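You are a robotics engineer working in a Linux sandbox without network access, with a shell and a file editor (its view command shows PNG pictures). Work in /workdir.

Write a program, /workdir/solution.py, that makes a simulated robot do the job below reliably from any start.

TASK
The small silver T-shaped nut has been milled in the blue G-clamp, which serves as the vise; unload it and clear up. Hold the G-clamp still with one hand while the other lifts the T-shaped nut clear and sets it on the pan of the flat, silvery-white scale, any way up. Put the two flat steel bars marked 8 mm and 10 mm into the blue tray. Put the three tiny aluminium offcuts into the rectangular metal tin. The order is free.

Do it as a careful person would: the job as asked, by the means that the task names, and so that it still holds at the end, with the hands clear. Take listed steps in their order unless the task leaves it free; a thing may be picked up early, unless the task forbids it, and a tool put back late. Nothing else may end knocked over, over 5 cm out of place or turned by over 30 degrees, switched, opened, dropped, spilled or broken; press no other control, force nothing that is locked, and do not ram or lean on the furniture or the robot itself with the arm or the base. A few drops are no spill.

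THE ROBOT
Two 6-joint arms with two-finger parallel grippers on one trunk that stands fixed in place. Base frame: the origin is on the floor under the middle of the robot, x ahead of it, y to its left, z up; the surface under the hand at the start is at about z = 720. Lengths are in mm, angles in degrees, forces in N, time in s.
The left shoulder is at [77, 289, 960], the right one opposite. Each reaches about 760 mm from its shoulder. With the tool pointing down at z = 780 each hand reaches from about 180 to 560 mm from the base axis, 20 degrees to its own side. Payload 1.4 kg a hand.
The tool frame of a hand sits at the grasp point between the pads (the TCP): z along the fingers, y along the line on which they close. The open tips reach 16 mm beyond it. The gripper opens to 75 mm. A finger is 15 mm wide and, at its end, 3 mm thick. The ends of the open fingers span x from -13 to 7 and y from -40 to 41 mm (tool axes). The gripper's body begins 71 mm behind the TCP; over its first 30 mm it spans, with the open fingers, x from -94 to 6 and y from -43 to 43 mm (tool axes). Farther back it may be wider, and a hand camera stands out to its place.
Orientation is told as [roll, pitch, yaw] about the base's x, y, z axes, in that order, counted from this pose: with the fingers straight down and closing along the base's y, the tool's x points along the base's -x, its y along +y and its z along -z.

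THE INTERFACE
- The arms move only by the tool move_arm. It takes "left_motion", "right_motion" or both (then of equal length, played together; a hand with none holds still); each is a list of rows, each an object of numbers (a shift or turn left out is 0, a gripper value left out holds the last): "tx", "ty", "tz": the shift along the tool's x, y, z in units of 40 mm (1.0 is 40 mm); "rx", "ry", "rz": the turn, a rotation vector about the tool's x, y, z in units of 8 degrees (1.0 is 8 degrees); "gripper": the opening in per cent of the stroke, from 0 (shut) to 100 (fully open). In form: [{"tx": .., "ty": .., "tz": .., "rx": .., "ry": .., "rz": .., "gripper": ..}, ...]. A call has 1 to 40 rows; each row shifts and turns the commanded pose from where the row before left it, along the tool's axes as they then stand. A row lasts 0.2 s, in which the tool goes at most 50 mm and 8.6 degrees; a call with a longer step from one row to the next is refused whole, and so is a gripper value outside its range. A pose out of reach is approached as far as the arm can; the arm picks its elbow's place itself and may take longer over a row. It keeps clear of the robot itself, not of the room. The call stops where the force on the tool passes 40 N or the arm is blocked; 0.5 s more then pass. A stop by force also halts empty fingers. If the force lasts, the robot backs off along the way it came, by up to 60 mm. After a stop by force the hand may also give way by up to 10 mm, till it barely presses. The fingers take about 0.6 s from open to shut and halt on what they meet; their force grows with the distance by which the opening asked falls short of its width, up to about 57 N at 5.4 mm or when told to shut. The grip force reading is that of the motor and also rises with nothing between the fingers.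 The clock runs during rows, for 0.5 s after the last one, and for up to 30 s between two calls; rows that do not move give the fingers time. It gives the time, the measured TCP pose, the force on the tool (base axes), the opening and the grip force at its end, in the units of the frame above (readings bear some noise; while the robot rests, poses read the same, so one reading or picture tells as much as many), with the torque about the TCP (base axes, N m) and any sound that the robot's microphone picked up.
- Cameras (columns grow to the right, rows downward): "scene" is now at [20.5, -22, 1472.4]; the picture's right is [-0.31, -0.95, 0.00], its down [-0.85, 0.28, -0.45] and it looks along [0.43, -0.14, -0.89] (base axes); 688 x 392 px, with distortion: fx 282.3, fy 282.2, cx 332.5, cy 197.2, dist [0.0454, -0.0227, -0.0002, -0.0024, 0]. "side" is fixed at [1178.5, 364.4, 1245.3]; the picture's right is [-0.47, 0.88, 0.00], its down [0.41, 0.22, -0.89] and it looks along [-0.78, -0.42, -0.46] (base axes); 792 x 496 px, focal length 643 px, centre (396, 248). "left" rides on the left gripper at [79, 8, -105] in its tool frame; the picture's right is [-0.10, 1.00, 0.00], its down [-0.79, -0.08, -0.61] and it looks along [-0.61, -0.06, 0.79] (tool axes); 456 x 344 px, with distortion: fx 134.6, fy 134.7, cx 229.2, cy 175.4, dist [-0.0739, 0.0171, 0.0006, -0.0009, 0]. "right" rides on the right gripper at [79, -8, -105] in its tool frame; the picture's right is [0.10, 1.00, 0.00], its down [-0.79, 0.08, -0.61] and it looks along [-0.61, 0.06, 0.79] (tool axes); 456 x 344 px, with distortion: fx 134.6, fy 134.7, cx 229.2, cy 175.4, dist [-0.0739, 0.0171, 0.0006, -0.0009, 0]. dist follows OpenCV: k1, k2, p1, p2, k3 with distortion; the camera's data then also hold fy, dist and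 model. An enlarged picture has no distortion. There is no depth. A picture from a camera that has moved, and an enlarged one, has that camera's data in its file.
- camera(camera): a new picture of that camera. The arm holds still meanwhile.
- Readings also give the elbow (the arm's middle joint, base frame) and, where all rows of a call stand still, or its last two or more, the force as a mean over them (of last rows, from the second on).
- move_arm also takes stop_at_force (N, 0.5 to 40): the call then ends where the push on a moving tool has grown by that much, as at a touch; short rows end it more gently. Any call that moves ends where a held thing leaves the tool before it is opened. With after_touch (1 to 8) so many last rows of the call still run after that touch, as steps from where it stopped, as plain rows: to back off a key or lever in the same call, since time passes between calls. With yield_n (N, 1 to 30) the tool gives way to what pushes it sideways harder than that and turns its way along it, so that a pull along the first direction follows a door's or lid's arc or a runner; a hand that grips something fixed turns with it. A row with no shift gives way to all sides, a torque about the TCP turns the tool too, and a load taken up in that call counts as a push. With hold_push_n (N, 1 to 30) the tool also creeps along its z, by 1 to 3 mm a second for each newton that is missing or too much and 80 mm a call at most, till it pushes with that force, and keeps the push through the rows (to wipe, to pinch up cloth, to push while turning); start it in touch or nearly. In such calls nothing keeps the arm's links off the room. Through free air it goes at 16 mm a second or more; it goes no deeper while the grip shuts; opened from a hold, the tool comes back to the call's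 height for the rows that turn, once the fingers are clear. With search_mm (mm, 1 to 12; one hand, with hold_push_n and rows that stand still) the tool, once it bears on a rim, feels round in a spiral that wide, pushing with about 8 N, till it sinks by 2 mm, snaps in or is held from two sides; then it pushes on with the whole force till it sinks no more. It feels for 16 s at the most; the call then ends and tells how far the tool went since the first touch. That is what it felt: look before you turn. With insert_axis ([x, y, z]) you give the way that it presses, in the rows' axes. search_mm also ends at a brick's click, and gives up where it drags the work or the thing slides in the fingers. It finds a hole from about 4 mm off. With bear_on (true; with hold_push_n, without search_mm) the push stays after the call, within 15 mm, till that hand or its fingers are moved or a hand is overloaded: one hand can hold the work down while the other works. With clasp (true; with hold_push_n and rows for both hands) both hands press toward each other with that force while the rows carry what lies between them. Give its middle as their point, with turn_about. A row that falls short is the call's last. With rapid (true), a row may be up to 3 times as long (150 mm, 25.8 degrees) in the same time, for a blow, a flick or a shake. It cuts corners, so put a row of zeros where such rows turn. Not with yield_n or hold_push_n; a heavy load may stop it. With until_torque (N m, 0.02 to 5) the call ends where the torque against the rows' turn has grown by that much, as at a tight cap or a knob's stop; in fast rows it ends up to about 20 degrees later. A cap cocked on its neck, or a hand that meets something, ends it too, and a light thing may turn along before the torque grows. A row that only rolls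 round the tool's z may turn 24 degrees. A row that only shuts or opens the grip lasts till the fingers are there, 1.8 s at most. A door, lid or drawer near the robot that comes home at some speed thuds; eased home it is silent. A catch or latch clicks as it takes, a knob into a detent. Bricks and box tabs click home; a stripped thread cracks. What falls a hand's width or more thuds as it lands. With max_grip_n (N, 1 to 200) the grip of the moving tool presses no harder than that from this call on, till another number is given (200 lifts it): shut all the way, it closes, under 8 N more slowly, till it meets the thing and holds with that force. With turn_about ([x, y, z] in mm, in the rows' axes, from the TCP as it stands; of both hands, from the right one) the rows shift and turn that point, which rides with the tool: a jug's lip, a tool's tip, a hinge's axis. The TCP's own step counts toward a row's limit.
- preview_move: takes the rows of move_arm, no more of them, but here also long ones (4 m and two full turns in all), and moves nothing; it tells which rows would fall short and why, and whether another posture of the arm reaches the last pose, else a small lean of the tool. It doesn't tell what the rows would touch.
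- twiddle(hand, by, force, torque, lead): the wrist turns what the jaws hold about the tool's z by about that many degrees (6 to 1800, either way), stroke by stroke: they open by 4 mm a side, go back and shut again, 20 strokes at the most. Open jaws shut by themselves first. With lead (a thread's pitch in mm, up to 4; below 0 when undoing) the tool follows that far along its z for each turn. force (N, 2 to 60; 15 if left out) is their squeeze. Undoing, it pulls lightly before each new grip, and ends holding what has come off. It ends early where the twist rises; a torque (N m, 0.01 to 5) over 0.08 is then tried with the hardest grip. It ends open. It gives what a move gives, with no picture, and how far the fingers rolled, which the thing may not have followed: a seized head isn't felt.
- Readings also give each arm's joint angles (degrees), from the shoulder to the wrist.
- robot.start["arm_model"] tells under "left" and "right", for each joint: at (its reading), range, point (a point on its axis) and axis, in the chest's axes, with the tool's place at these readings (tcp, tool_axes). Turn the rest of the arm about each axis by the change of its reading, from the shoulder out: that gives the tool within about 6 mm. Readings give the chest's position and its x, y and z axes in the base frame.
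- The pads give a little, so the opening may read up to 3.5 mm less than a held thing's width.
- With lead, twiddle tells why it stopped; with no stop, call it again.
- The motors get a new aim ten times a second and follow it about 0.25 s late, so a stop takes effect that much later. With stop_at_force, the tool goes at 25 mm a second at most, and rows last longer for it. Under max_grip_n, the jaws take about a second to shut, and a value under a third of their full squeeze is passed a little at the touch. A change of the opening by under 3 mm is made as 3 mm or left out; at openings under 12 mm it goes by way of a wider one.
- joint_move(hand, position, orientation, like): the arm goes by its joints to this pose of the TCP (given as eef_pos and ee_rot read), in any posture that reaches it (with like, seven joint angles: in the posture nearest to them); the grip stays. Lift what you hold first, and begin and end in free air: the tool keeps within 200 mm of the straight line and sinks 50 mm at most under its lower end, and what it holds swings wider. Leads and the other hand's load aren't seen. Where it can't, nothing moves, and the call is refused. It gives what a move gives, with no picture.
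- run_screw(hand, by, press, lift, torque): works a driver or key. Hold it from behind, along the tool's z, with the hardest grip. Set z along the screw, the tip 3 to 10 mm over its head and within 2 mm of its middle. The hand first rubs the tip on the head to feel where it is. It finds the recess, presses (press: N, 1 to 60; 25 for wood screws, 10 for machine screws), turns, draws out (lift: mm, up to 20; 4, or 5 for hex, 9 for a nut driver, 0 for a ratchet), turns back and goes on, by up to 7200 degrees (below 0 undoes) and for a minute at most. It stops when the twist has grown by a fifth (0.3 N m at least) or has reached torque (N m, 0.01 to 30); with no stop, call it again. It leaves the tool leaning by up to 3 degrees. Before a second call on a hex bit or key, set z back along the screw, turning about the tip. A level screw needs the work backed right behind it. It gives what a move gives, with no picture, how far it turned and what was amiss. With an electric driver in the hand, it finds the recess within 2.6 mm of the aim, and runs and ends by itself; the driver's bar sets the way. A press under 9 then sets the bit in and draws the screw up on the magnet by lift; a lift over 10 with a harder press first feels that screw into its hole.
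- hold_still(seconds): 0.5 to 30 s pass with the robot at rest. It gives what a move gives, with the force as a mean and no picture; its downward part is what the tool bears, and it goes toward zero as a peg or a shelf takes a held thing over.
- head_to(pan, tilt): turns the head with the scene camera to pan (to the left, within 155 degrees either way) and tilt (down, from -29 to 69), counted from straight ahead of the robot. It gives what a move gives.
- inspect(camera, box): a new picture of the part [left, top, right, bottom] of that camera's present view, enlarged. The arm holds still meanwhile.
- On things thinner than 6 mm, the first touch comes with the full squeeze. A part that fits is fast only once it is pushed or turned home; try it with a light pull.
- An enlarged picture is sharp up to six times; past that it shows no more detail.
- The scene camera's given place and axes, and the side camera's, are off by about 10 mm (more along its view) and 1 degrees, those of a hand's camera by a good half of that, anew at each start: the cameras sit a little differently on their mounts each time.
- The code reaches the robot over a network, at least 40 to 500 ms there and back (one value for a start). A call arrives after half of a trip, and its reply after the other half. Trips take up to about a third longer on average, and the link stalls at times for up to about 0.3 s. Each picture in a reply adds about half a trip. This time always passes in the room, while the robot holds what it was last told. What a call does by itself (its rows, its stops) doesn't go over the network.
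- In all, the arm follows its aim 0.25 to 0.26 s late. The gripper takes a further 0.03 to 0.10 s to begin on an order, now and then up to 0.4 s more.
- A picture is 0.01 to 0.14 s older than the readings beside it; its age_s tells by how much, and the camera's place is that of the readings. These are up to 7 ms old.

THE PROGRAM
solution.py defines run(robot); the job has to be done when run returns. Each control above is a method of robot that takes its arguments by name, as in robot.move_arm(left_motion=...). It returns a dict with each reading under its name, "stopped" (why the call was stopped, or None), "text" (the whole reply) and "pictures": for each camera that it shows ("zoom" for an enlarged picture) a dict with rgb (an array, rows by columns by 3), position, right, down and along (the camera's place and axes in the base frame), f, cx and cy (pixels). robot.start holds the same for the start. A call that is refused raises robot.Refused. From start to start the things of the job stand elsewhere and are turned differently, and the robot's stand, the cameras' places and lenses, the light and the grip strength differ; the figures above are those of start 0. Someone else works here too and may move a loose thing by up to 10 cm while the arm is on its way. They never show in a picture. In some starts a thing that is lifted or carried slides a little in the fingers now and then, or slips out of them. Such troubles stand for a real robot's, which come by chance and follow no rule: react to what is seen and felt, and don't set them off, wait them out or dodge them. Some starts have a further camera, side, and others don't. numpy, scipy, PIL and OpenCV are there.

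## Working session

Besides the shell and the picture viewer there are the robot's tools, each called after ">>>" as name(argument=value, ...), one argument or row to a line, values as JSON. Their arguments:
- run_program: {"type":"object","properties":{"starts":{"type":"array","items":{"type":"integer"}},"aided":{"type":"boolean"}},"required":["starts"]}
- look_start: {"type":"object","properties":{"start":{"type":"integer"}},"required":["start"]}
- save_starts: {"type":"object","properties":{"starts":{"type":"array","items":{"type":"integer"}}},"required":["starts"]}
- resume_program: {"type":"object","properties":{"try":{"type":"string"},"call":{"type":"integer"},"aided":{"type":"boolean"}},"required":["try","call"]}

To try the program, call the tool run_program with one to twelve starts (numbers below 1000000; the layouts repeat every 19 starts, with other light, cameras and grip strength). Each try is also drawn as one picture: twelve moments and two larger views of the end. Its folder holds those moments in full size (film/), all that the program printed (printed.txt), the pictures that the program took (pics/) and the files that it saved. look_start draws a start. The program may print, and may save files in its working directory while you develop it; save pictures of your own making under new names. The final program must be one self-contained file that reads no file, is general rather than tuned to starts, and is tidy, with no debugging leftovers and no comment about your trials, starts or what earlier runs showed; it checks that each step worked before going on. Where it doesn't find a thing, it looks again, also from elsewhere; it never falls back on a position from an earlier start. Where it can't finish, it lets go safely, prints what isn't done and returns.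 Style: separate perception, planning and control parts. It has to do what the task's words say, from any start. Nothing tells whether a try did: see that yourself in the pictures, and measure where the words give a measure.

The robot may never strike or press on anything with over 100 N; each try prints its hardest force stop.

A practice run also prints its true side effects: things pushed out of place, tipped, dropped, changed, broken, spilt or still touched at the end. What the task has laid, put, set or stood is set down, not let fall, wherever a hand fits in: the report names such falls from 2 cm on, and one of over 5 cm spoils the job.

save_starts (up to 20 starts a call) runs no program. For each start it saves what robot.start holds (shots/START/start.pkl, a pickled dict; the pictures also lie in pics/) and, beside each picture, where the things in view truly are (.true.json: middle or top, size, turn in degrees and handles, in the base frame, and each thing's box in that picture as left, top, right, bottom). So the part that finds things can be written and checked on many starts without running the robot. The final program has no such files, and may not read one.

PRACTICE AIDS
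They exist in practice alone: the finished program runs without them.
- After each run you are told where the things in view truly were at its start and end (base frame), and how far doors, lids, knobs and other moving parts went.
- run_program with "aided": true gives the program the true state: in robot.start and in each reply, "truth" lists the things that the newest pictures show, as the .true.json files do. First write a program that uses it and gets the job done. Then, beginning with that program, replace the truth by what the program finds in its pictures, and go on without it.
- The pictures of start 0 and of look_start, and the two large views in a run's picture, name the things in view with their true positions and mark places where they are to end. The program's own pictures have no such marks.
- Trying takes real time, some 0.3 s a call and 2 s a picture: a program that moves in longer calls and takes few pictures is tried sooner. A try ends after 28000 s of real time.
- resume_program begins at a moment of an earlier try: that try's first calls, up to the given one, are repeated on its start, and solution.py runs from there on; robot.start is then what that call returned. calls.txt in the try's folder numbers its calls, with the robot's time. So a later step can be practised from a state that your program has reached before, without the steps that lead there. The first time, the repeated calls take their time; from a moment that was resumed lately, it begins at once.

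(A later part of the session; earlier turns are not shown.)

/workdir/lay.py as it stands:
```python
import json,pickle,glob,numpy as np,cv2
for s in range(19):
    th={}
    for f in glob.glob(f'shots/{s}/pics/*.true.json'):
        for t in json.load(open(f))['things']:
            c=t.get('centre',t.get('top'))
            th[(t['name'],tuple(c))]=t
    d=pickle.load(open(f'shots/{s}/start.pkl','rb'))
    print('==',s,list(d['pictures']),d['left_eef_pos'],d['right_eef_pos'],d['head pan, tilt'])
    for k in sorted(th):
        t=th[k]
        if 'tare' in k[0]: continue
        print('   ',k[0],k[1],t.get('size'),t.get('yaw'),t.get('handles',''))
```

View /workdir/v/scene0.png

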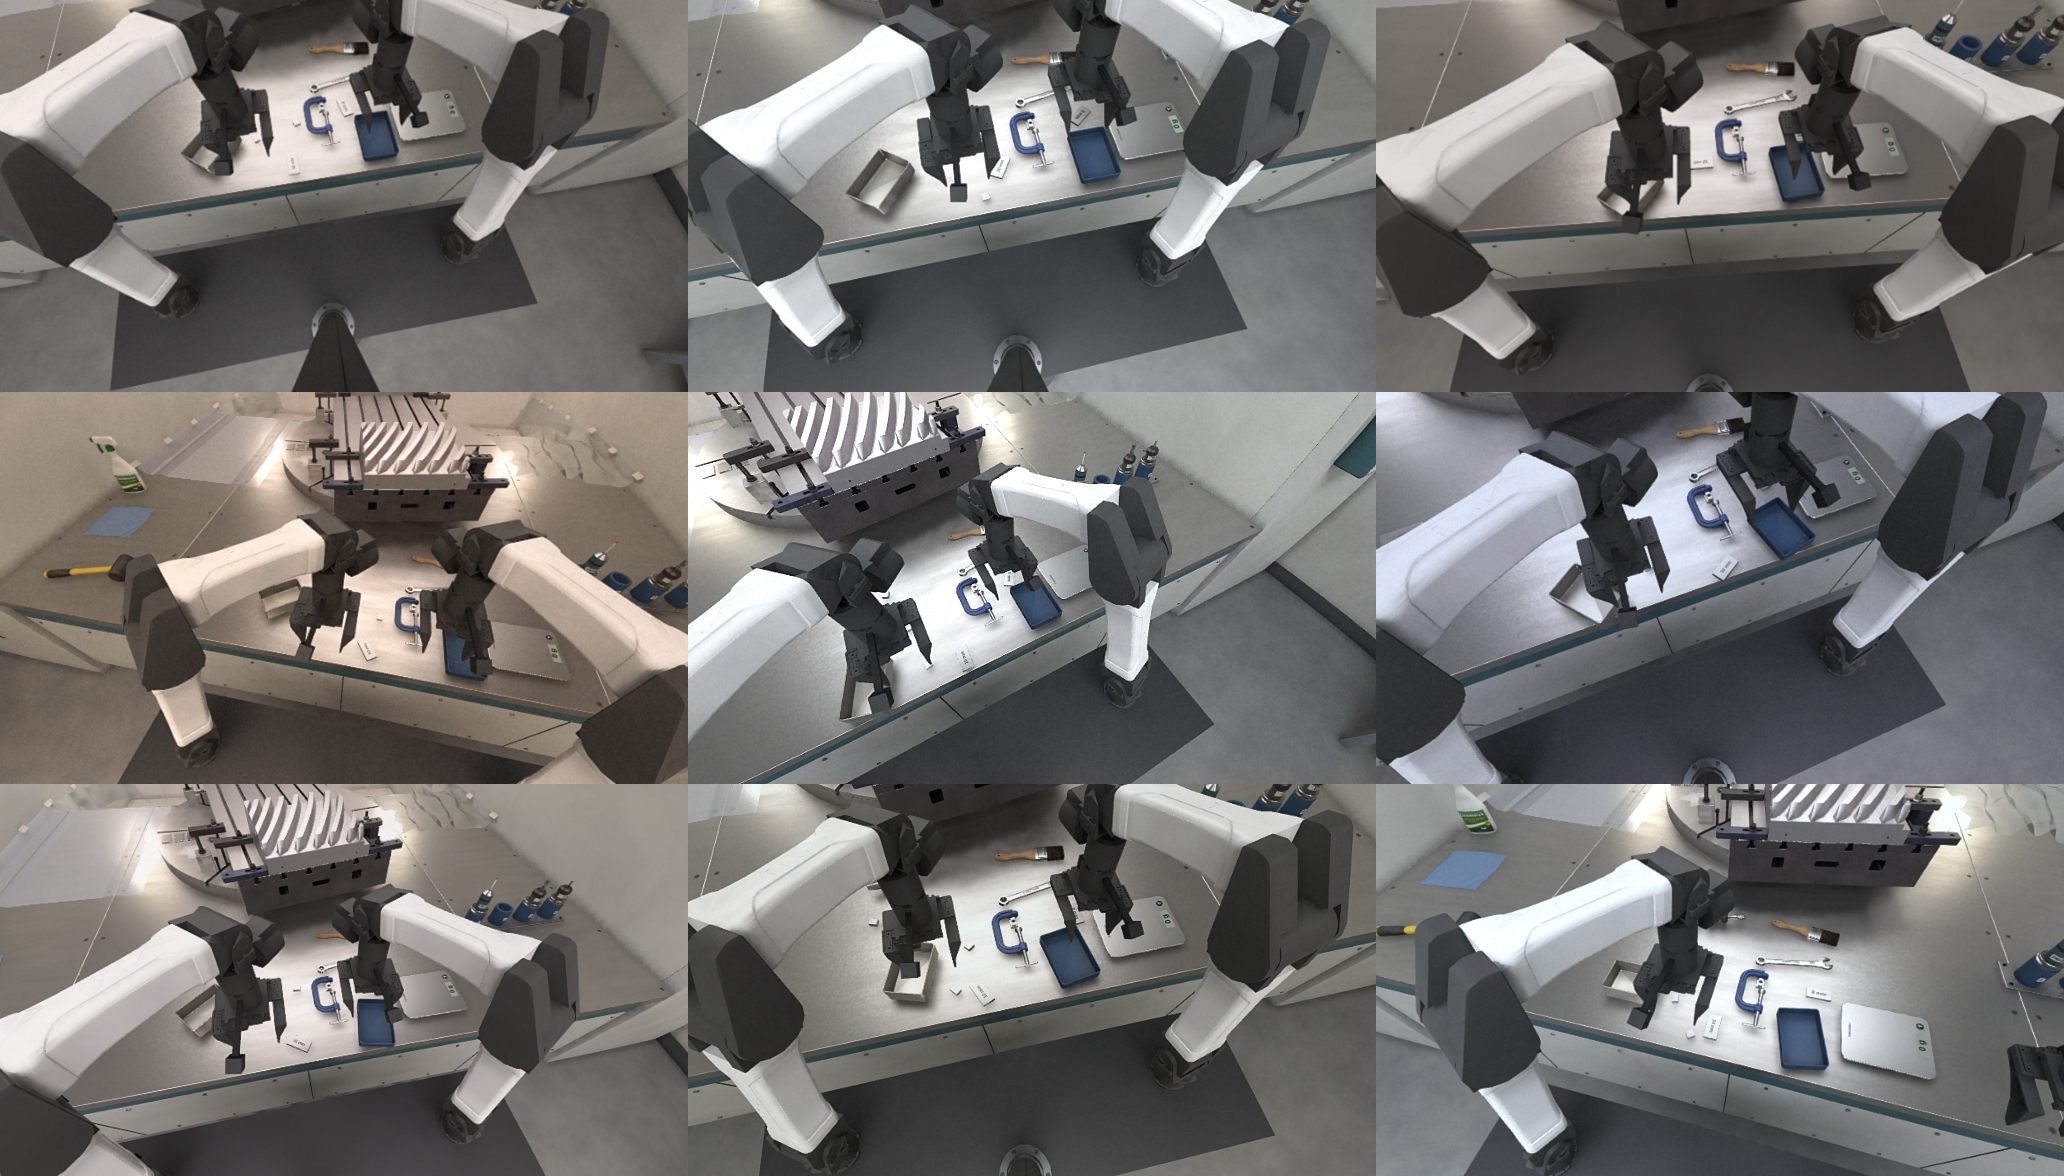

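View /workdir/v/scene1.png

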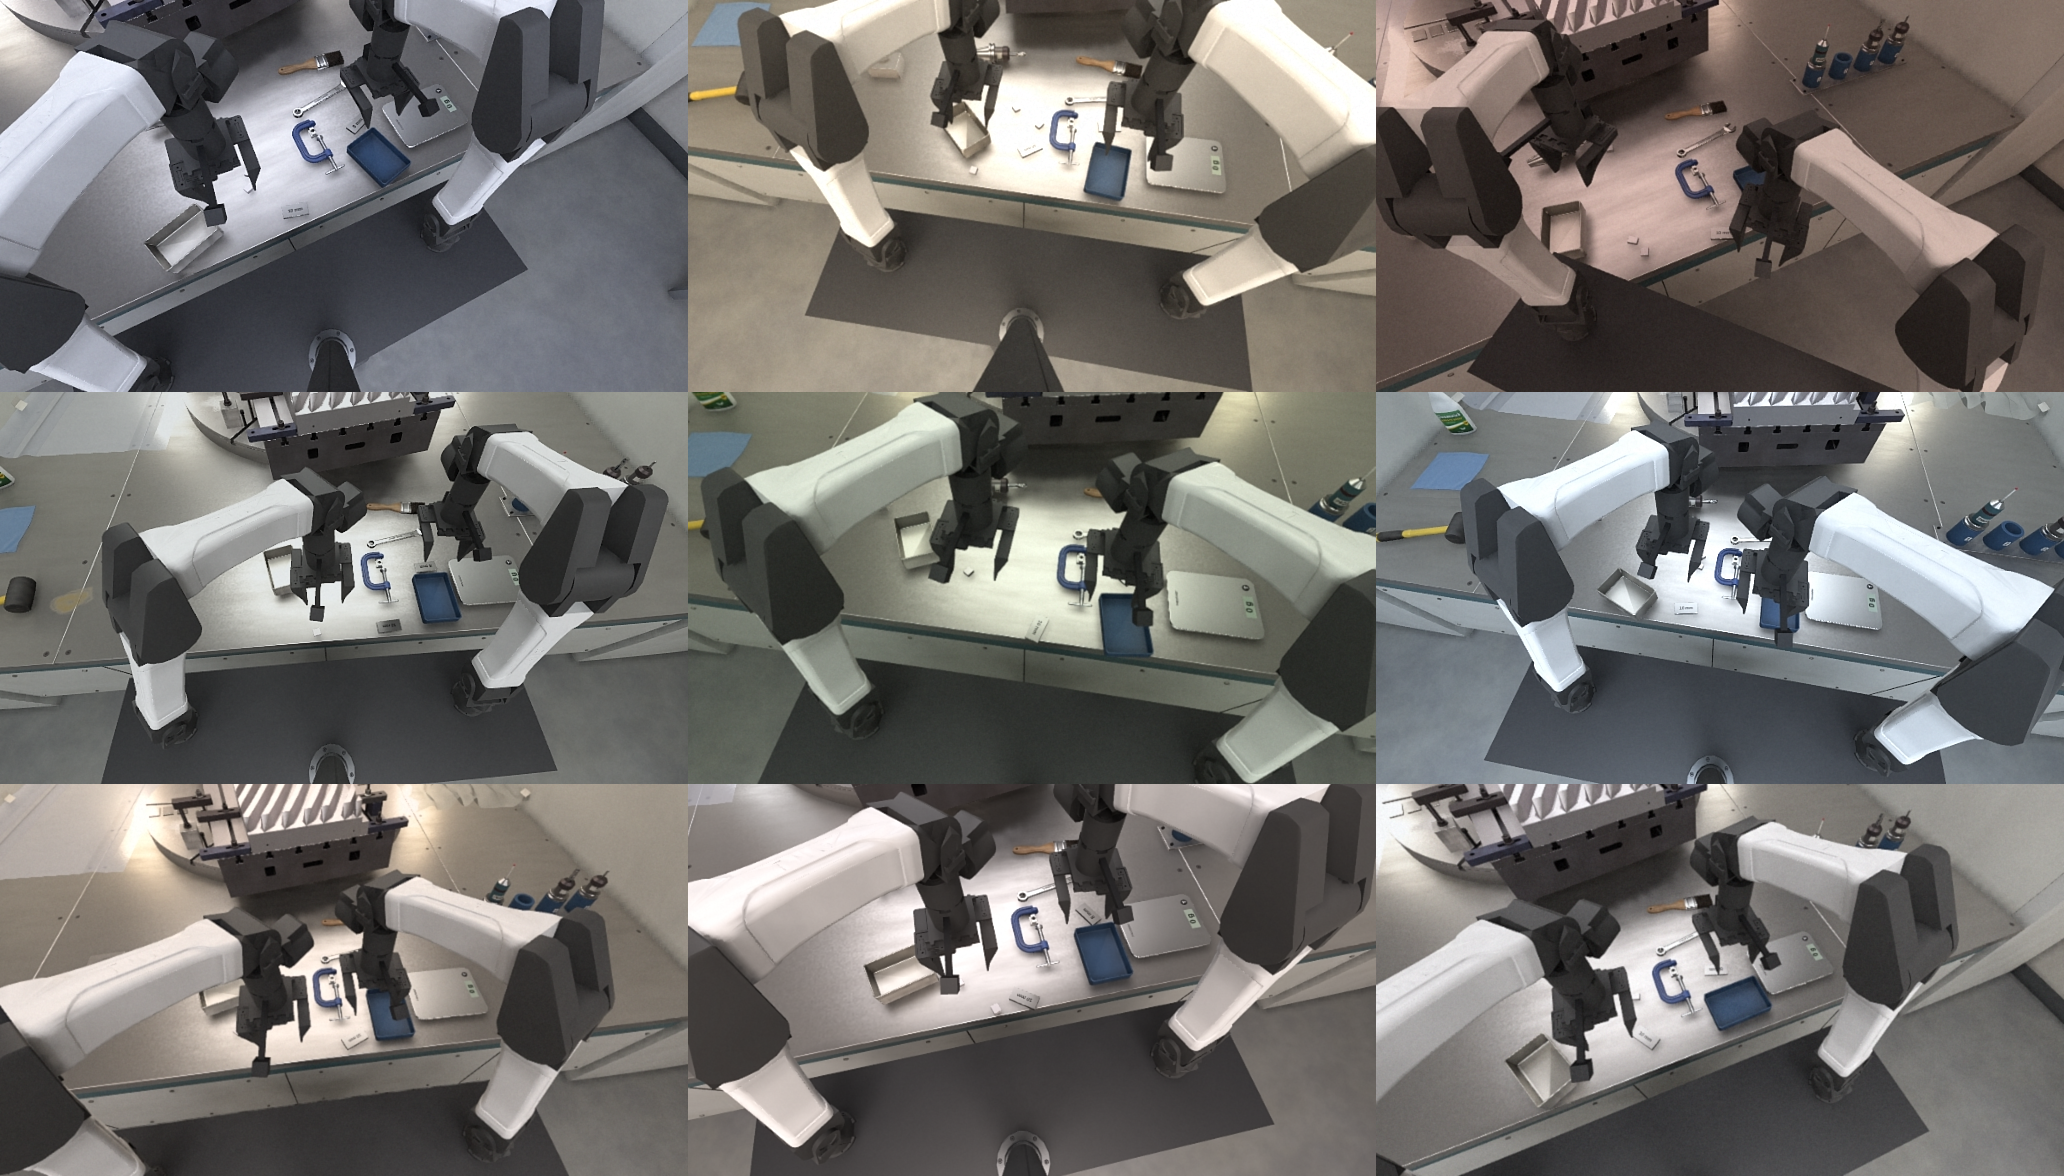

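```bash
cd /workdir; cat > solution.py <<'E'
import os, sys, pickle, time
import numpy as np
def run(robot):
    print(os.getcwd(), os.listdir('.'), sys.version, [m for m in dir(robot)])
    print(os.path.exists('/workdir/lay.py'))
    print(robot.start.get('truth'))
    out=[]
    for cam,box in [('side',[255,265,387,365]),('side',[255,300,321,350]),('scene',[240,120,355,186]),('scene',[170,100,400,230]),('right',[215,160,291,217]),('left',[170,120,270,230])]:
        r=robot.inspect(camera=cam,box=box)
        print(r['text'])
        print({k:(v if k!='rgb' else v.shape) for k,v in r['pictures']['zoom'].items()}, list(r.keys()), list(r['pictures']))
        out.append(r)
    r=robot.move_arm(left_motion=[{'tz':0.5}]*2)
    print(r['text'], list(r.keys()), list(r['pictures']))
    r=robot.preview_move(left_motion=[{'tx':-1.0}]*12)
    print(r)
    r=robot.head_to(pan=0,tilt=55)
    print(r['text'], list(r.keys()), list(r['pictures']))
    r=robot.camera(camera='scene')
    print(r['text'], list(r.keys()), list(r['pictures']), r.get('truth'))
E
```

```text
(no output)
```

>>> run_program(
  starts=[0],
  aided=true,
)

```text
start 0: the program ran to its end; ended at 7 s after 10 calls; force stops 0; side effects: none; picture: runs/003_start0/film.png
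truly, at the start (base frame, mm): g clamp middle [550.0, -82.0, 733.0], turned 0.0 degrees; t-slot nut middle [602.0, -95.0, 729.0], turned -90.0 degrees; parts scale pan top [510.0, -414.0, 738.0], turned 0.0 degrees; steel parallel middle [402.0, 53.0, 725.0], turned -115.0 degrees; hardware tray middle [460.0, -247.0, 735.0], turned 0.0 degrees; steel parallel middle [597.0, -236.0, 724.0], turned -91.0 degrees; aluminium offcut middle [643.0, 269.0, 726.0], turned -75.0 degrees; offcut tin middle [539.0, 296.0, 745.0], turned 100.0 degrees; aluminium offcut middle [547.0, 82.0, 726.0], turned -79.0 degrees; aluminium offcut middle [591.0, 15.0, 726.0], turned 165.0 degrees; parts scale middle [510.0, -432.0, 729.0], turned 0.0 degrees; spanner middle [710.0, -182.0, 725.0], turned -78.0 degrees; parts scale tare button middle [565.0, -518.0, 739.0], slid to -0.0 (shut 0.0, open 2.0)
truly, at the end (base frame, mm): g clamp middle [550.0, -82.0, 733.0], turned 0.0 degrees; t-slot nut middle [602.0, -95.0, 729.0], turned -90.0 degrees; parts scale pan top [510.0, -414.0, 738.0], turned 0.0 degrees; steel parallel middle [402.0, 53.0, 725.0], turned -115.0 degrees; hardware tray middle [460.0, -247.0, 735.0], turned 0.0 degrees; steel parallel middle [597.0, -236.0, 724.0], turned -91.0 degrees; aluminium offcut middle [643.0, 269.0, 726.0], turned -75.0 degrees; offcut tin middle [539.0, 296.0, 745.0], turned 100.0 degrees; aluminium offcut middle [547.0, 82.0, 726.0], turned -79.0 degrees; aluminium offcut middle [591.0, 15.0, 726.0], turned 165.0 degrees; parts scale middle [510.0, -432.0, 729.0], turned 0.0 degrees; spanner middle [710.0, -182.0, 725.0], turned -78.0 degrees; parts scale tare button middle [565.0, -518.0, 739.0], slid to -0.0 (shut 0.0, open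 2.0)
truly, parts that move: parts scale tare button slides from 0 (shut) to 2 (open) mm: -0 at the start, -0 to -0 on the way, -0 at the end
n: [0.0, -0.0, 960.0]
chest axes: [[1.0, 0.0, 0.0], [0.0, 1.0, 0.0], [0.0, 0.0, 1.0]]
head pan, tilt: [0.1, 54.9] ['stopped', 'text', 'time_s', 'left_eef_pos', 'left_ee_rot', 'left_wrist_force', 'left_ft_torque', 'left_opening', 'left_grasp_force', 'left_joint angles', 'left_elbow', 'right_eef_pos', 'right_ee_rot', 'right_wrist_force', 'right_ft_torque', 'right_opening', 'right_grasp_force', 'right_joint angles', 'right_elbow', 'chest position', 'chest axes', 'head pan, tilt', 'truth', 'pictures'] []
taken ['stopped', 'text', 'taken', 'truth', 'pictures'] ['scene'] [{'name': 'g clamp', 'centre': [550.0, -82.0, 733.0], 'size': [194.0, 99.0, 27.0], 'yaw': 0.0, 'tilt': 0, 'foot_top_z': [720.0, 747.0], 'handles': [[575.0, -44.0, 730.0]]}, {'name': 't-slot nut', 'centre': [602.0, -95.0, 729.0], 'size': [22.0, 26.0, 18.0], 'yaw': -90.0, 'tilt': 0, 'foot_top_z': [720.0, 738.0]}, {'name': 'parts scale pan', 'top': [510.0, -414.0, 738.0], 'size': [146.0, 140.0], 'yaw': 0.0}, {'name': 'steel parallel', 'centre': [402.0, 53.0, 725.0], 'size': [70.0, 35.0, 10.0], 'yaw': -115.0, 'tilt': 0, 'foot_top_z': [720.0, 730.0]}, {'name': 'hardware tray', 'centre': [460.0, -247.0, 735.0], 'size': [160.0, 110.0, 30.0], 'yaw': 0.0, 'tilt': 0, 'foot_top_z': [720.0, 750.0]}, {'name': 'steel parallel', 'centre': [597.0, -236.0, 724.0], 'size': [70.0, 35.0, 8.0], 'yaw': -91.0, 'tilt': 0, 'foot_top_z': [720.0, 728.0]}, {'name': 'aluminium offcut', 'centre': [643.0, 269.0, 726.0], 'size': [23.0, 20.0, 12.0], 'yaw': -75.0, 'tilt': 0, 'foot_top_z': [720.0, 732.0]}, {'name': 'offcut tin', 'centre': [539.0, 296.0, 745.0], 'size': [150.0, 100.0, 50.0], 'yaw': 100.0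, 'tilt': 0, 'foot_top_z': [720.0, 770.0]}, {'name': 'aluminium offcut', 'centre': [547.0, 82.0, 726.0], 'size': [26.0, 18.0, 12.0], 'yaw': -79.0, 'tilt': 0, 'foot_top_z': [720.0, 732.0]}, {'name': 'aluminium offcut', 'centre': [591.0, 15.0, 726.0], 'size': [20.0, 22.0, 12.0], 'yaw': 165.0, 'tilt': 0, 'foot_top_z': [720.0, 732.0]}, {'name': 'parts scale', 'centre': [510.0, -432.0, 729.0], 'size': [170.0, 220.0, 18.0], 'yaw': 0.0, 'tilt': 0, 'foot_top_z': [720.0, 738.0]}, {'name': 'spanner', 'centre': [710.0, -182.0, 725.0], 'size': [235.0, 44.0, 12.0], 'yaw': -78.0, 'tilt': 1, 'foot_top_z': [718.0, 733.0], 'handles': [[710.0, -183.0, 725.0]]}, {'name': 'parts scale tare button', 'centre': [565.0, -518.0, 739.0], 'handles': [[565.0, -518.0, 741.0]], 'moves': 'slides', 'axis': [0.0, 0.0, -1.0], 'now': -0.0, 'shut_open': [0.0, 2.0]}]
```

```bash
cd /workdir; ls -R runs/003_start0; cat runs/003_start0/calls.txt; cut -c1-900 runs/003_start0/printed.txt | head -90
```

```text
runs/003_start0:
calls.txt
film
film.png
pics
printed.txt
solution.py

runs/003_start0/film:
00_0s.png
01_0s.png
02_5s.png
03_5s.png
04_5s.png
05_5s.png
06_7s.png
07_7s.png
08_7s.png
09_7s.png
10_7s.png
11_7s.png

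runs/003_start0/pics:
000_left.json
000_left.png
000_right.json
000_right.png
000_scene.json
000_scene.png
000_side.json
000_side.png
001_zoom.json
001_zoom.png
002_zoom.json
002_zoom.png
003_zoom.json
003_zoom.png
004_zoom.json
004_zoom.png
005_zoom.json
005_zoom.png
006_zoom.json
006_zoom.png
011_scene.json
011_scene.png
1 0.2 s inspect
2 0.8 s inspect
3 1.4 s inspect
4 2.0 s inspect
5 2.6 s inspect
6 3.1 s inspect
7 4.6 s move_arm
8 5.0 s preview_move
9 6.6 s head_to
10 7.0 s camera
/workdir/runs/003_start0 ['.link', 'solution.py', 'printed.txt', 'pics'] 3.13.15 (main, Aug  5 2026, 12:25:43) [GCC 15.3.0] ['Refused', '__class__', '__delattr__', '__dict__', '__dir__', '__doc__', '__eq__', '__firstlineno__', '__format__', '__ge__', '__getattr__', '__getattribute__', '__getstate__', '__gt__', '__hash__', '__init__', '__init_subclass__', '__le__', '__lt__', '__module__', '__ne__', '__new__', '__reduce__', '__reduce_ex__', '__repr__', '__setattr__', '__sizeof__', '__static_attributes__', '__str__', '__subclasshook__', '__weakref__', '_answer', '_n', 'start']
True
[{'name': 'g clamp', 'centre': [550.0, -82.0, 733.0], 'size': [194.0, 99.0, 27.0], 'yaw': 0.0, 'tilt': 0, 'foot_top_z': [720.0, 747.0], 'handles': [[575.0, -44.0, 730.0]]}, {'name': 't-slot nut', 'centre': [602.0, -95.0, 729.0], 'size': [22.0, 26.0, 18.0], 'yaw': -90.0, 'tilt': 0, 'foot_top_z': [720.0, 738.0]}, {'name': 'parts scale pan', 'top': [510.0, -414.0, 738.0], 'size': [146.0, 140.0], 'yaw': 0.0}, {'name': 'steel parallel', 'centre': [402.0, 53.0, 725.0], 'size': [70.0, 35.0, 10.0], 'yaw': -115.0, 'tilt': 0, 'foot_top_z': [720.0, 730.0]}, {'name': 'hardware tray', 'centre': [460.0, -247.0, 735.0], 'size': [160.0, 110.0, 30.0], 'yaw': 0.0, 'tilt': 0, 'foot_top_z': [720.0, 750.0]}, {'name': 'steel parallel',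 'centre': [597.0, -236.0, 724.0], 'size': [70.0, 35.0, 8.0], 'yaw': -91.0, 'tilt': 0, 'foot_top_z': [720.0, 728.0]}, {'name': 'aluminium offcut', 'centre': [643.0, 269.0, 726.0
4.96 times; it has an f, cx and cy of its own
{'position': array([1178.5,  364.4, 1245.3]), 'right': array([-0.469 ,  0.8832,  0.    ]), 'down': array([ 0.4082,  0.2168, -0.8868]), 'along': array([-0.7832, -0.4159, -0.4622]), 'f': 3187.8, 'cx': 768.0, 'cy': -84.3, 'age_s': 0.092, 'rgb': (496, 792, 3)} ['stopped', 'text', '4.96 times; it has an f, cx and cy of its own', 'truth', 'pictures'] ['zoom']
9.92 times; it has an f, cx and cy of its own
{'position': array([1178.5,  364.4, 1245.3]), 'right': array([-0.469 ,  0.8832,  0.    ]), 'down': array([ 0.4082,  0.2168, -0.8868]), 'along': array([-0.7832, -0.4159, -0.4622]), 'f': 6375.6, 'cx': 1467.4, 'cy': -515.8, 'age_s': 0.116, 'rgb': (496, 792, 3)} ['stopped', 'text', '9.92 times; it has an f, cx and cy of its own', 'truth', 'pictures'] ['zoom']
5.90 times; it has an f, cx and cy of its own
{'position': array([  20.5,  -22. , 1472.4]), 'right': array([-0.3147, -0.9492,  0.    ]), 'down': array([-0.8458,  0.2804, -0.4539]), 'along': array([ 0.4308, -0.1428, -0.8911]), 'f': 1665.9, 'cx': 548.5, 'cy': 453.9, 'age_s': 0.114, 'rgb': (389, 688, 3)} ['stopped', 'text', '5.90 times; it has an f, cx and cy of its own', 'truth', 'pictures'] ['zoom']
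3.00 times; it has an f, cx and cy of its own
{'position': array([  20.5,  -22. , 1472.4]), 'right': array([-0.3147, -0.9492,  0.    ]), 'down': array([-0.8458,  0.2804, -0.4539]), 'along': array([ 0.4308, -0.1428, -0.8911]), 'f': 847.7, 'cx': 482.7, 'cy': 290.1, 'age_s': 0.118, 'rgb': (389, 688, 3)} ['stopped', 'text', '3.00 times; it has an f, cx and cy of its own', 'truth', 'pictures'] ['zoom']
5.88 times; it has an f, cx and cy of its own
{'position': array([ 261.9, -205.9, 1065.8]), 'right': array([-0.0927,  0.9957,  0.0102]), 'down': array([0.7836, 0.0667, 0.6177]), 'along': array([ 0.6142,  0.0653, -0.7864]), 'f': 791.7, 'cx': 84.0, 'cy': 94.5, 'age_s': 0.097, 'rgb': (347, 456, 3)} ['stopped', 'text', '5.88 times; it has an f, cx and cy of its own', 'truth', 'pictures'] ['zoom']
3.08 times; it has an f, cx and cy of its own
{'position': array([ 233.4,  124.6, 1066. ]), 'right': array([ 0.1011,  0.9948, -0.0104]), 'down': array([ 0.7862, -0.0735,  0.6136]), 'along': array([ 0.6097, -0.0704, -0.7895]), 'f': 414.2, 'cx': 257.3, 'cy': 174.8, 'age_s': 0.119, 'rgb': (347, 456, 3)} ['stopped', 'text', '3.08 times; it has an f, cx and cy of its own', 'truth', 'pictures'] ['zoom']
time_s: 4.6
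left_eef_pos: [313.9, 114.5, 926.6]
left_ee_rot: [-1.0, -0.7, -0.1]
left_wrist_force: [1.0, -0.5, 3.0]
left_ft_torque: [0.03, 0.05, 0.01]
left_opening: 75.0
left_grasp_force: 0.1
left_joint angles: [31.7, 17.1, 0.0, 96.9, 64.9, 89.5, 31.6]
left_elbow: [143.0, 248.9, 1212.0]
right_eef_pos: [342.5, -198.0, 961.9]
right_ee_rot: [0.6, -0.4, -0.2]
right_wrist_force: [0.0, 0.7, -0.1]
right_ft_torque: [-0.03, 0.0, -0.04]
right_opening: 75.0
right_grasp_force: 0.1
right_joint angles: [17.1, 14.9, 0.0, 91.8, 72.8, 89.6, 17.4]
right_elbow: [144.0, -274.0, 1214.9]
left joints allow a turn about the tool's z of: [160.0, -80.0]
chest position: [0.0, -0.0, 960.0]
chest axes: [[1.0, 0.0, 0.0], [0.0, 1.0, 0.0], [0.0, 0.0, 1.0]]
head pan, tilt: [-18.3, 63.0] ['stopped', 'text', 'time_s', 'left_eef_pos', 'left_ee_rot', 'left_wrist_force', 'left_ft_torque', 'left_opening', 'left_grasp_force', 'left_joint angles', 'left_elbow', 'right_eef_pos', 'right_ee_rot', 'right_wrist_force', 'right_ft_torque', 'right_opening', 'right_grasp_force', 'right_joint angles', 'right_elbow', "left joints allow a turn about the tool's z of", 'chest position', 'chest axes', 'head pan, tilt', 'truth', 'pictures'] []
{'stopped': None, 'text': 'left hand would fall short: row 4, 5, 6, 7, 8, 9, 10, 11, 12 (row 4: joint 4 at its end (1 is at the shoulder); short by 6.0 mm and 0.0 degrees; no clear posture reaches the last pose from here)', 'left hand would fall short': 'row 4, 5, 6, 7, 8, 9, 10, 11, 12 (row 4: joint 4 at its end (1 is at the shoulder); short by 6.0 mm and 0.0 degrees; no clear posture reaches the last pose from here)', 'truth': [{'name': 'g clamp', 'centre': [550.0, -82.0, 733.0], 'size': [194.0, 99.0, 27.0], 'yaw': 0.0, 'tilt': 0, 'foot_top_z': [720.0, 747.0], 'handles': [[575.0, -44.0, 730.0]]}, {'name':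 't-slot nut', 'centre': [602.0, -95.0, 729.0], 'size': [22.0, 26.0, 18.0], 'yaw': -90.0, 'tilt': 0, 'foot_top_z': [720.0, 738.0]}, {'name': 'parts scale pan', 'top': [510.0, -414.0, 738.0], 'size': [146.0, 140.0], 'yaw': 0.0}, {'name': 'steel parallel', 'centre': [402.0, 53.0, 725.0],
time_s: 6.6
left_eef_pos: [312.6, 114.6, 925.7]
left_ee_rot: [-0.9, -0.6, -0.2]
left_wrist_force: [0.4, 0.4, 2.0]
left_ft_torque: [0.03, 0.08, 0.01]
left_opening: 75.0
left_grasp_force: 0.0
left_joint angles: [31.8, 17.1, 0.0, 97.1, 64.8, 89.5, 31.6]
left_elbow: [142.8, 248.0, 1211.9]
right_eef_pos: [342.5, -198.0, 961.9]
right_ee_rot: [0.6, -0.4, -0.2]
right_wrist_force: [-0.4, -0.1, -0.4]
right_ft_torque: [-0.03, 0.0, -0.02]
right_opening: 75.0
right_grasp_force: 0.0
right_joint angles: [17.1, 14.9, 0.0, 91.8, 72.8, 89.6, 17.4]
right_elbow: [144.0, -274.0, 1214.9]
chest position: [0.0, -0.0, 960.0]
chest axes: [[1.0, 0.0, 0.0], [0.0, 1.0, 0.0], [0.0, 0.0, 1.0]]
head pan, tilt: [0.1, 54.9] ['stopped', 'text', 'time_s', 'left_eef_pos', 'left_ee_rot', 'left_wrist_force', 'left_ft_torque', 'left_opening', 'left_grasp_force', 'left_joint angles', 'left_elbow', 'right_eef_pos', 'right_ee_rot', 'right_wrist_force', 'right_ft_torque', 'right_opening', 'right_grasp_force', 'right_joint angles', 'right_elbow', 'chest position', 'chest axes', 'head pan, tilt', 'truth', 'pictures'] []
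taken ['stopped', 'text', 'taken', 'truth', 'pictures'] ['scene'] [{'name': 'g clamp', 'centre': [550.0, -82.0, 733.0], 'size': [194.0, 99.0, 27.0], 'yaw': 0.0, 'tilt': 0, 'foot_top_z': [720.0, 747.0], 'handles': [[575.0, -44.0, 730.0]]}, {'name': 't-slot nut', 'centre': [602.0, -95.0, 729.0], 'size': [22.0, 26.0, 18.0], 'yaw': -90.0, 'tilt': 0, 'foot_top_z': [720.0, 738.0]}, {'name': 'parts scale pan', 'top': [510.0, -414.0, 738.0], 'size': [146.0, 140.0], 'yaw': 0.0}, {'name': 'steel parallel', 'centre': [402.0, 53.0, 725.0], 'size': [70.0, 35.0, 10.0], 'yaw': -115.0, 'tilt': 0, 'foot_top_z': [720.0, 730.0]}, {'name': 'hardware tray', 'centre': [460.0, -247.0, 735.0], 'size': [160.0, 110.0, 30.0], 'yaw': 0.0, 'tilt': 0, 'foot_top_z': [720.0, 750.0]}, {'name': 'steel parallel', 'centre': [597.0, -236.0, 724.0], 'size': [70.0, 35.0, 8.0], 'yaw': -91.0, 'tilt': 0, 'foot_top_z': [720.0, 72
```

```bash
cd /workdir; cat > mont.py <<'E'
import sys,cv2,numpy as np
def mont(ims,cols,scale=1.0,labels=None):
    ims=[cv2.imread(i) if isinstance(i,str) else i for i in ims]
    if scale!=1: ims=[cv2.resize(i,None,fx=scale,fy=scale,interpolation=cv2.INTER_AREA if scale<1 else cv2.INTER_CUBIC) for i in ims]
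    h=max(i.shape[0] for i in ims); w=max(i.shape[1] for i in ims)
    rows=(len(ims)+cols-1)//cols
    out=np.zeros((rows*h,cols*w,3),np.uint8)
    for k,i in enumerate(ims):
        if i.ndim==2: i=cv2.cvtColor(i,cv2.COLOR_GRAY2BGR)
        r,c=divmod(k,cols); out[r*h:r*h+i.shape[0],c*w:c*w+i.shape[1]]=i
        if labels: cv2.putText(out,str(labels[k]),(c*w+3,r*h+14),0,0.45,(0,0,255),1)
    return out
if __name__=='__main__':
    fs=sys.argv[4:]
    cv2.imwrite(sys.argv[1],mont(fs,int(sys.argv[2]),float(sys.argv[3]),[f.split('/')[-1][:-4] for f in fs]))
E
python3 mont.py v/a.png 2 1 runs/003_start0/pics/00[1-6]_zoom.png
```

```text
(no output)
```

View /workdir/v/a.png

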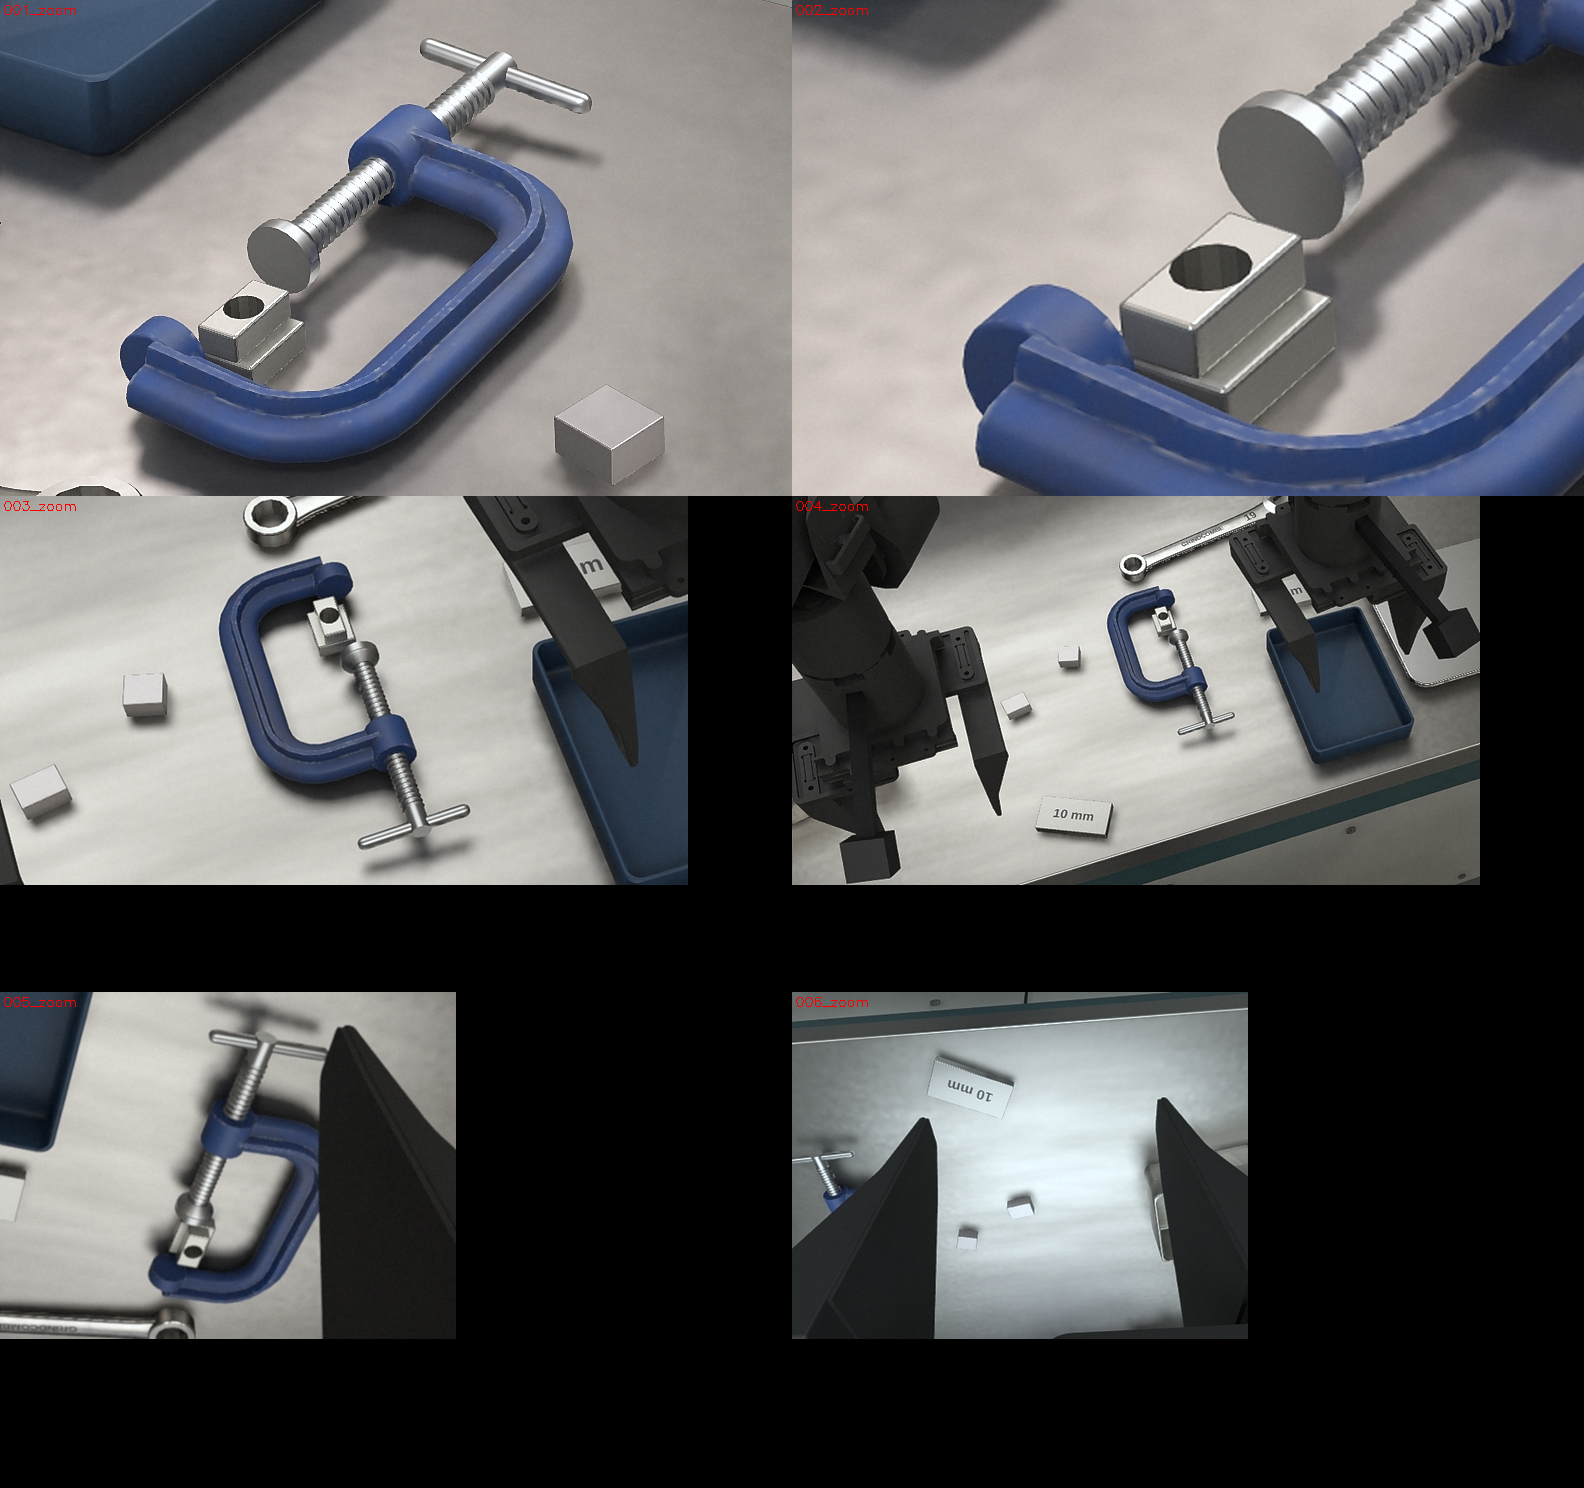

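```bash
mkdir -p /workdir/dev; cd /workdir; cat > dev/kin0.py <<'E'
import numpy as np, pickle
from scipy.spatial.transform import Rotation as Rot
DOWN=np.diag([-1.,1.,-1.])
def rpy2R(rpy): return Rot.from_euler('xyz',rpy,degrees=True).as_matrix()@DOWN
def R2rpy(R): return Rot.from_matrix(R@DOWN).as_euler('xyz',degrees=True)
def rv(v): return Rot.from_rotvec(v).as_matrix()
def fk(m,q,chest=np.array([0,0,960.])):
    R=np.eye(3);t=np.zeros(3);pts=[];axs=[]
    for j in range(7):
        a=np.array(m['axis'][j]);p=np.array(m['point'][j])
        pts.append(R@p+t+chest);axs.append(R@a)
        if not a.any(): continue
        Rj=rv(a/np.linalg.norm(a)*np.radians(q[j]-m['at'][j]))
        t=t+R@(p-Rj@p);R=R@Rj
    return R@np.array(m['tcp'])+t+chest,R@np.array(m['tool_axes']).T,np.array(pts),np.array(axs)
def rows_to(p0,R0,p1,R1,step=30,turn=7,grip=None):
    w=Rot.from_matrix(R0.T@R1).as_rotvec()
    n=int(max(1,np.ceil(np.linalg.norm(p1-p0)/step),np.ceil(np.degrees(np.linalg.norm(w))/turn)))
    rows=[];R=R0
    for i in range(n):
        d=R.T@(p1-p0)/n/40;r=np.degrees(w)/n/8
        row=dict(tx=d[0],ty=d[1],tz=d[2],rx=r[0],ry=r[1],rz=r[2]);row={k:float(v) for k,v in row.items()}
        if grip is not None: row['gripper']=grip
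        rows.append(row);R=R@rv(w/n)
    return rows
class Rec:
    def __init__(s,robot):
        s.r=robot;s.start=robot.start;s.Refused=robot.Refused;s.log=[('start',{},s.strip(robot.start))];s.last=robot.start
    def strip(s,r):
        return r
    def __getattr__(s,n):
        def f(**k):
            r=getattr(s.r,n)(**k);s.log.append((n,k,s.strip(r)))
            if 'left_eef_pos' in r: s.last=r
            return r
        return f
    def save(s): pickle.dump(s.log,open('log.pkl','wb'))
if __name__=='__main__':
    np.set_printoptions(precision=2,suppress=True)
    for s in (0,5,12):
        d=pickle.load(open(f'shots/{s}/start.pkl','rb'))
        for h in('left','right'):
            m=d['arm_model'][h]
            p,R,pts,ax=fk(m,[0,0,0,90,0,90,0])
            print(h,p,R2rpy(R));print(np.hstack([pts,ax]),m['range'])
            p,R,_,_=fk(m,d[h+'_joint angles']);print(p,R2rpy(R),d[h+'_eef_pos'],d[h+'_ee_rot'])
E
python3 dev/kin0.py
```

```text
left [ 565.33  300.05 1239.97] [ 129.84  -90.   -129.83]
[[  60.    300.    919.1     0.      0.     -1.  ]
 [  79.98  300.    960.     -0.      1.      0.  ]
 [  79.98  300.    960.      0.      0.      0.  ]
 [  80.05  299.99 1223.98   -0.      1.      0.  ]
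 [ 325.02  300.   1283.97   -0.      1.      0.  ]
 [ 398.93  300.05 1323.43   -0.     -0.      1.  ]
 [ 434.33  300.02 1283.98   -1.     -0.     -0.  ]] [[-148.0, 173.0], [-88.0, 118.0], [0.0, 0.0], [2.0, 175.0], [-88.0, 88.0], [2.0, 178.0], [-118.0, 118.0]]
[312.29 115.49 961.86] [-0.64 -0.08 -0.2 ] [312.3, 115.6, 961.7] [-0.6, -0.1, -0.2]
right [ 565.34 -300.03 1239.95] [-118.03  -90.    118.03]
[[  60.   -300.    919.1     0.      0.      1.  ]
 [  79.99 -300.    960.     -0.      1.      0.  ]
 [  79.99 -300.    960.      0.      0.      0.  ]
 [  80.02 -300.02 1223.96   -0.      1.     -0.  ]
 [ 325.04 -299.99 1283.97   -0.      1.     -0.  ]
 [ 399.03 -299.96 1323.45    0.      0.     -1.  ]
 [ 434.35 -300.03 1283.91    1.      0.      0.  ]] [[-148.0, 173.0], [-88.0, 118.0], [0.0, 0.0], [2.0, 175.0], [-88.0, 88.0], [2.0, 178.0], [-118.0, 118.0]]
[ 342.28 -197.68  961.59] [ 0.53 -0.36 -0.2 ] [342.3, -197.9, 961.8] [0.6, -0.4, -0.2]
left [ 565.38  300.02 1239.91] [-32.89 -90.    32.88]
[[  60.    300.    919.1     0.      0.     -1.  ]
 [  80.03  299.94  960.     -0.      1.      0.  ]
 [  80.03  299.94  960.      0.      0.      0.  ]
 [  80.08  299.98 1223.99   -0.      1.      0.  ]
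 [ 325.07  299.99 1283.97   -0.      1.      0.  ]
 [ 399.04  300.02 1323.42    0.      0.      1.  ]
 [ 434.37  299.98 1283.9    -1.      0.      0.  ]] [[-148.0, 173.0], [-88.0, 118.0], [0.0, 0.0], [2.0, 175.0], [-88.0, 88.0], [2.0, 178.0], [-118.0, 118.0]]
[262.19  71.82 987.45] [-0.5   0.19 -0.2 ] [262.4, 71.8, 987.9] [-0.5, 0.1, -0.2]
right [ 565.32 -299.99 1239.92] [-84.08 -90.    84.08]
[[  60.   -300.    919.1     0.      0.      1.  ]
 [  80.05 -299.96  960.     -0.      1.      0.  ]
 [  80.05 -299.96  960.      0.      0.      0.  ]
 [  79.98 -299.97 1223.94   -0.      1.      0.  ]
 [ 325.01 -300.01 1283.95   -0.      1.      0.  ]
 [ 398.94 -300.02 1323.48   -0.      0.     -1.  ]
 [ 434.32 -300.01 1283.93    1.     -0.      0.  ]] [[-148.0, 173.0], [-88.0, 118.0], [0.0, 0.0], [2.0, 175.0], [-88.0, 88.0], [2.0, 178.0], [-118.0, 118.0]]
[ 349.44 -181.19  960.95] [0.5  0.07 0.21] [349.7, -181.1, 961.3] [0.5, 0.0, 0.2]
left [ 565.32  300.03 1240.02] [ 175.77  -90.   -175.77]
[[  60.    300.    919.1     0.      0.     -1.  ]
 [  79.96  299.94  960.     -0.      1.      0.  ]
 [  79.96  299.94  960.      0.      0.      0.  ]
 [  80.01  299.93 1224.05   -0.      1.     -0.  ]
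 [ 324.99  299.98 1284.03   -0.      1.     -0.  ]
 [ 399.01  300.01 1323.54   -0.     -0.      1.  ]
 [ 434.29  300.07 1284.03   -1.      0.     -0.  ]] [[-148.0, 173.0], [-88.0, 118.0], [0.0, 0.0], [2.0, 175.0], [-88.0, 88.0], [2.0, 178.0], [-118.0, 118.0]]
[ 280.79  409.51 1003.46] [0.46 0.18 0.2 ] [281.0, 409.7, 1003.4] [0.5, 0.2, 0.2]
right [ 565.36 -299.91 1239.96] [ 78.07 -89.99 -78.06]
[[  60.   -300.    919.1     0.      0.      1.  ]
 [  80.01 -299.92  960.     -0.      1.      0.  ]
 [  80.01 -299.92  960.      0.      0.      0.  ]
 [  79.97 -299.97 1223.93   -0.      1.     -0.  ]
 [ 325.03 -299.93 1284.03   -0.      1.     -0.  ]
 [ 399.05 -300.01 1323.5    -0.     -0.     -1.  ]
 [ 434.33 -299.99 1284.      1.      0.     -0.  ]] [[-148.0, 173.0], [-88.0, 118.0], [0.0, 0.0], [2.0, 175.0], [-88.0, 88.0], [2.0, 178.0], [-118.0, 118.0]]
[270.78  22.61 961.97] [0.47 0.27 0.2 ] [270.8, 22.3, 962.1] [0.5, 0.3, 0.1]
```

```bash
cd /workdir; cat >> dev/kin0.py <<'E'
def Rz(a): return rv([0,0,np.radians(a)])
def Ry(a): return rv([0,np.radians(a),0])
def Rx(a): return rv([np.radians(a),0,0])
def tool(yaw,lean=0,roll=0): return Rz(yaw)@Ry(-lean)@DOWN@Rz(roll)
class Mover:
    def __init__(s,r):
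        s.r=r;s.cmd={h:(np.array(r.start[h+'_eef_pos']),rpy2R(r.start[h+'_ee_rot'])) for h in('left','right')}
    def go(s,h,p,R,grip=None,step=30,turn=7,**k):
        p=np.array(p,float)
        rows=rows_to(*s.cmd[h],p,R,step,turn,grip)
        while rows:
            r=s.r.move_arm(**{h+'_motion':rows[:40]},**k);rows=rows[40:]
        s.cmd[h]=(p,R);s.rep(h,r);return r
    def rep(s,h,r):
        p,R=s.cmd[h]
        e=np.degrees(Rot.from_matrix(rpy2R(r[h+'_ee_rot'])@R.T).as_rotvec())
        print(h,'t',r['time_s'],'cmd',p.round(1),'err',(r[h+'_eef_pos']-p).round(1),e.round(1),'F',r[h+'_wrist_force'],'q',r[h+'_joint angles'],'op',r[h+'_opening'],r['stopped'],[ (k,v) for k,v in r.items() if k not in s.r.start and 'joints allow' not in k])
def proj(c,P):
    import cv2
    X=(np.atleast_2d(P)-c['position'])@np.array([c['right'],c['down'],c['along']]).T
    K=np.array([[c['f'],0,c['cx']],[0,c.get('fy',c['f']),c['cy']],[0,0,1.]])
    return cv2.projectPoints(X,np.zeros(3),np.zeros(3),K,np.array(c.get('dist',np.zeros(5)),float))[0][:,0]
def box(c,P,zoom):
    u,v=proj(c,P)[0];H,W=c['rgb'].shape[:2];w,h=W/zoom/2,H/zoom/2
    u=np.clip(u,w,W-w);v=np.clip(v,h,H-h)
    return [int(round(x)) for x in(u-w,v-h,u+w,v+h)]
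E
cat > solution.py <<'E'
import sys; sys.path.insert(0,'/workdir/dev')
from kin0 import *
def run(robot):
    r=Rec(robot);m=Mover(r)
    try:
        m.go('left',[250,450,1000],tool(45));m.go('left',[60,560,1000],tool(90))
        m.go('right',[250,-450,1000],tool(-45));m.go('right',[60,-560,1000],tool(-90))
        r.head_to(pan=0,tilt=58)
        c=r.camera(camera='scene')['pictures']['scene']
        T=robot.start['truth']
        for t in T:
            if t['name'] in('g clamp','hardware tray','offcut tin','parts scale'):
                r.inspect(camera='scene',box=box(c,t['centre'],6))
        s=robot.start['pictures']['side']
        for t in T:
            if t['name'] in('hardware tray','offcut tin','parts scale'):
                r.inspect(camera='side',box=box(s,t['centre'],4))
        m.go('left',[250,450,1000],tool(45))
        for p,R in [([350,150,950],tool(0)),([450,150,880],tool(-25)),([450,150,880],tool(-65)),([450,150,880],tool(25)),([450,150,880],tool(-25,30)),([550,50,820],tool(-25,30)),([500,-80,820],tool(-25,30)),([420,50,800],tool(-30,0)),([420,50,800],tool(-115,0)),([300,50,820],tool(-40,0)),([600,200,820],tool(-10,35)),([350,150,950],tool(0))]:
            m.go('left',p,R)
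            m.rep('left',r.hold_still(seconds=1))
            r.camera(camera='left')
            r.inspect(camera='left',box=[115,85,343,257])
            r.inspect(camera='side',box=box(s,np.array(p)+[0,0,50],2.5))
    finally: r.save()
E
```

```text
(no output)
```

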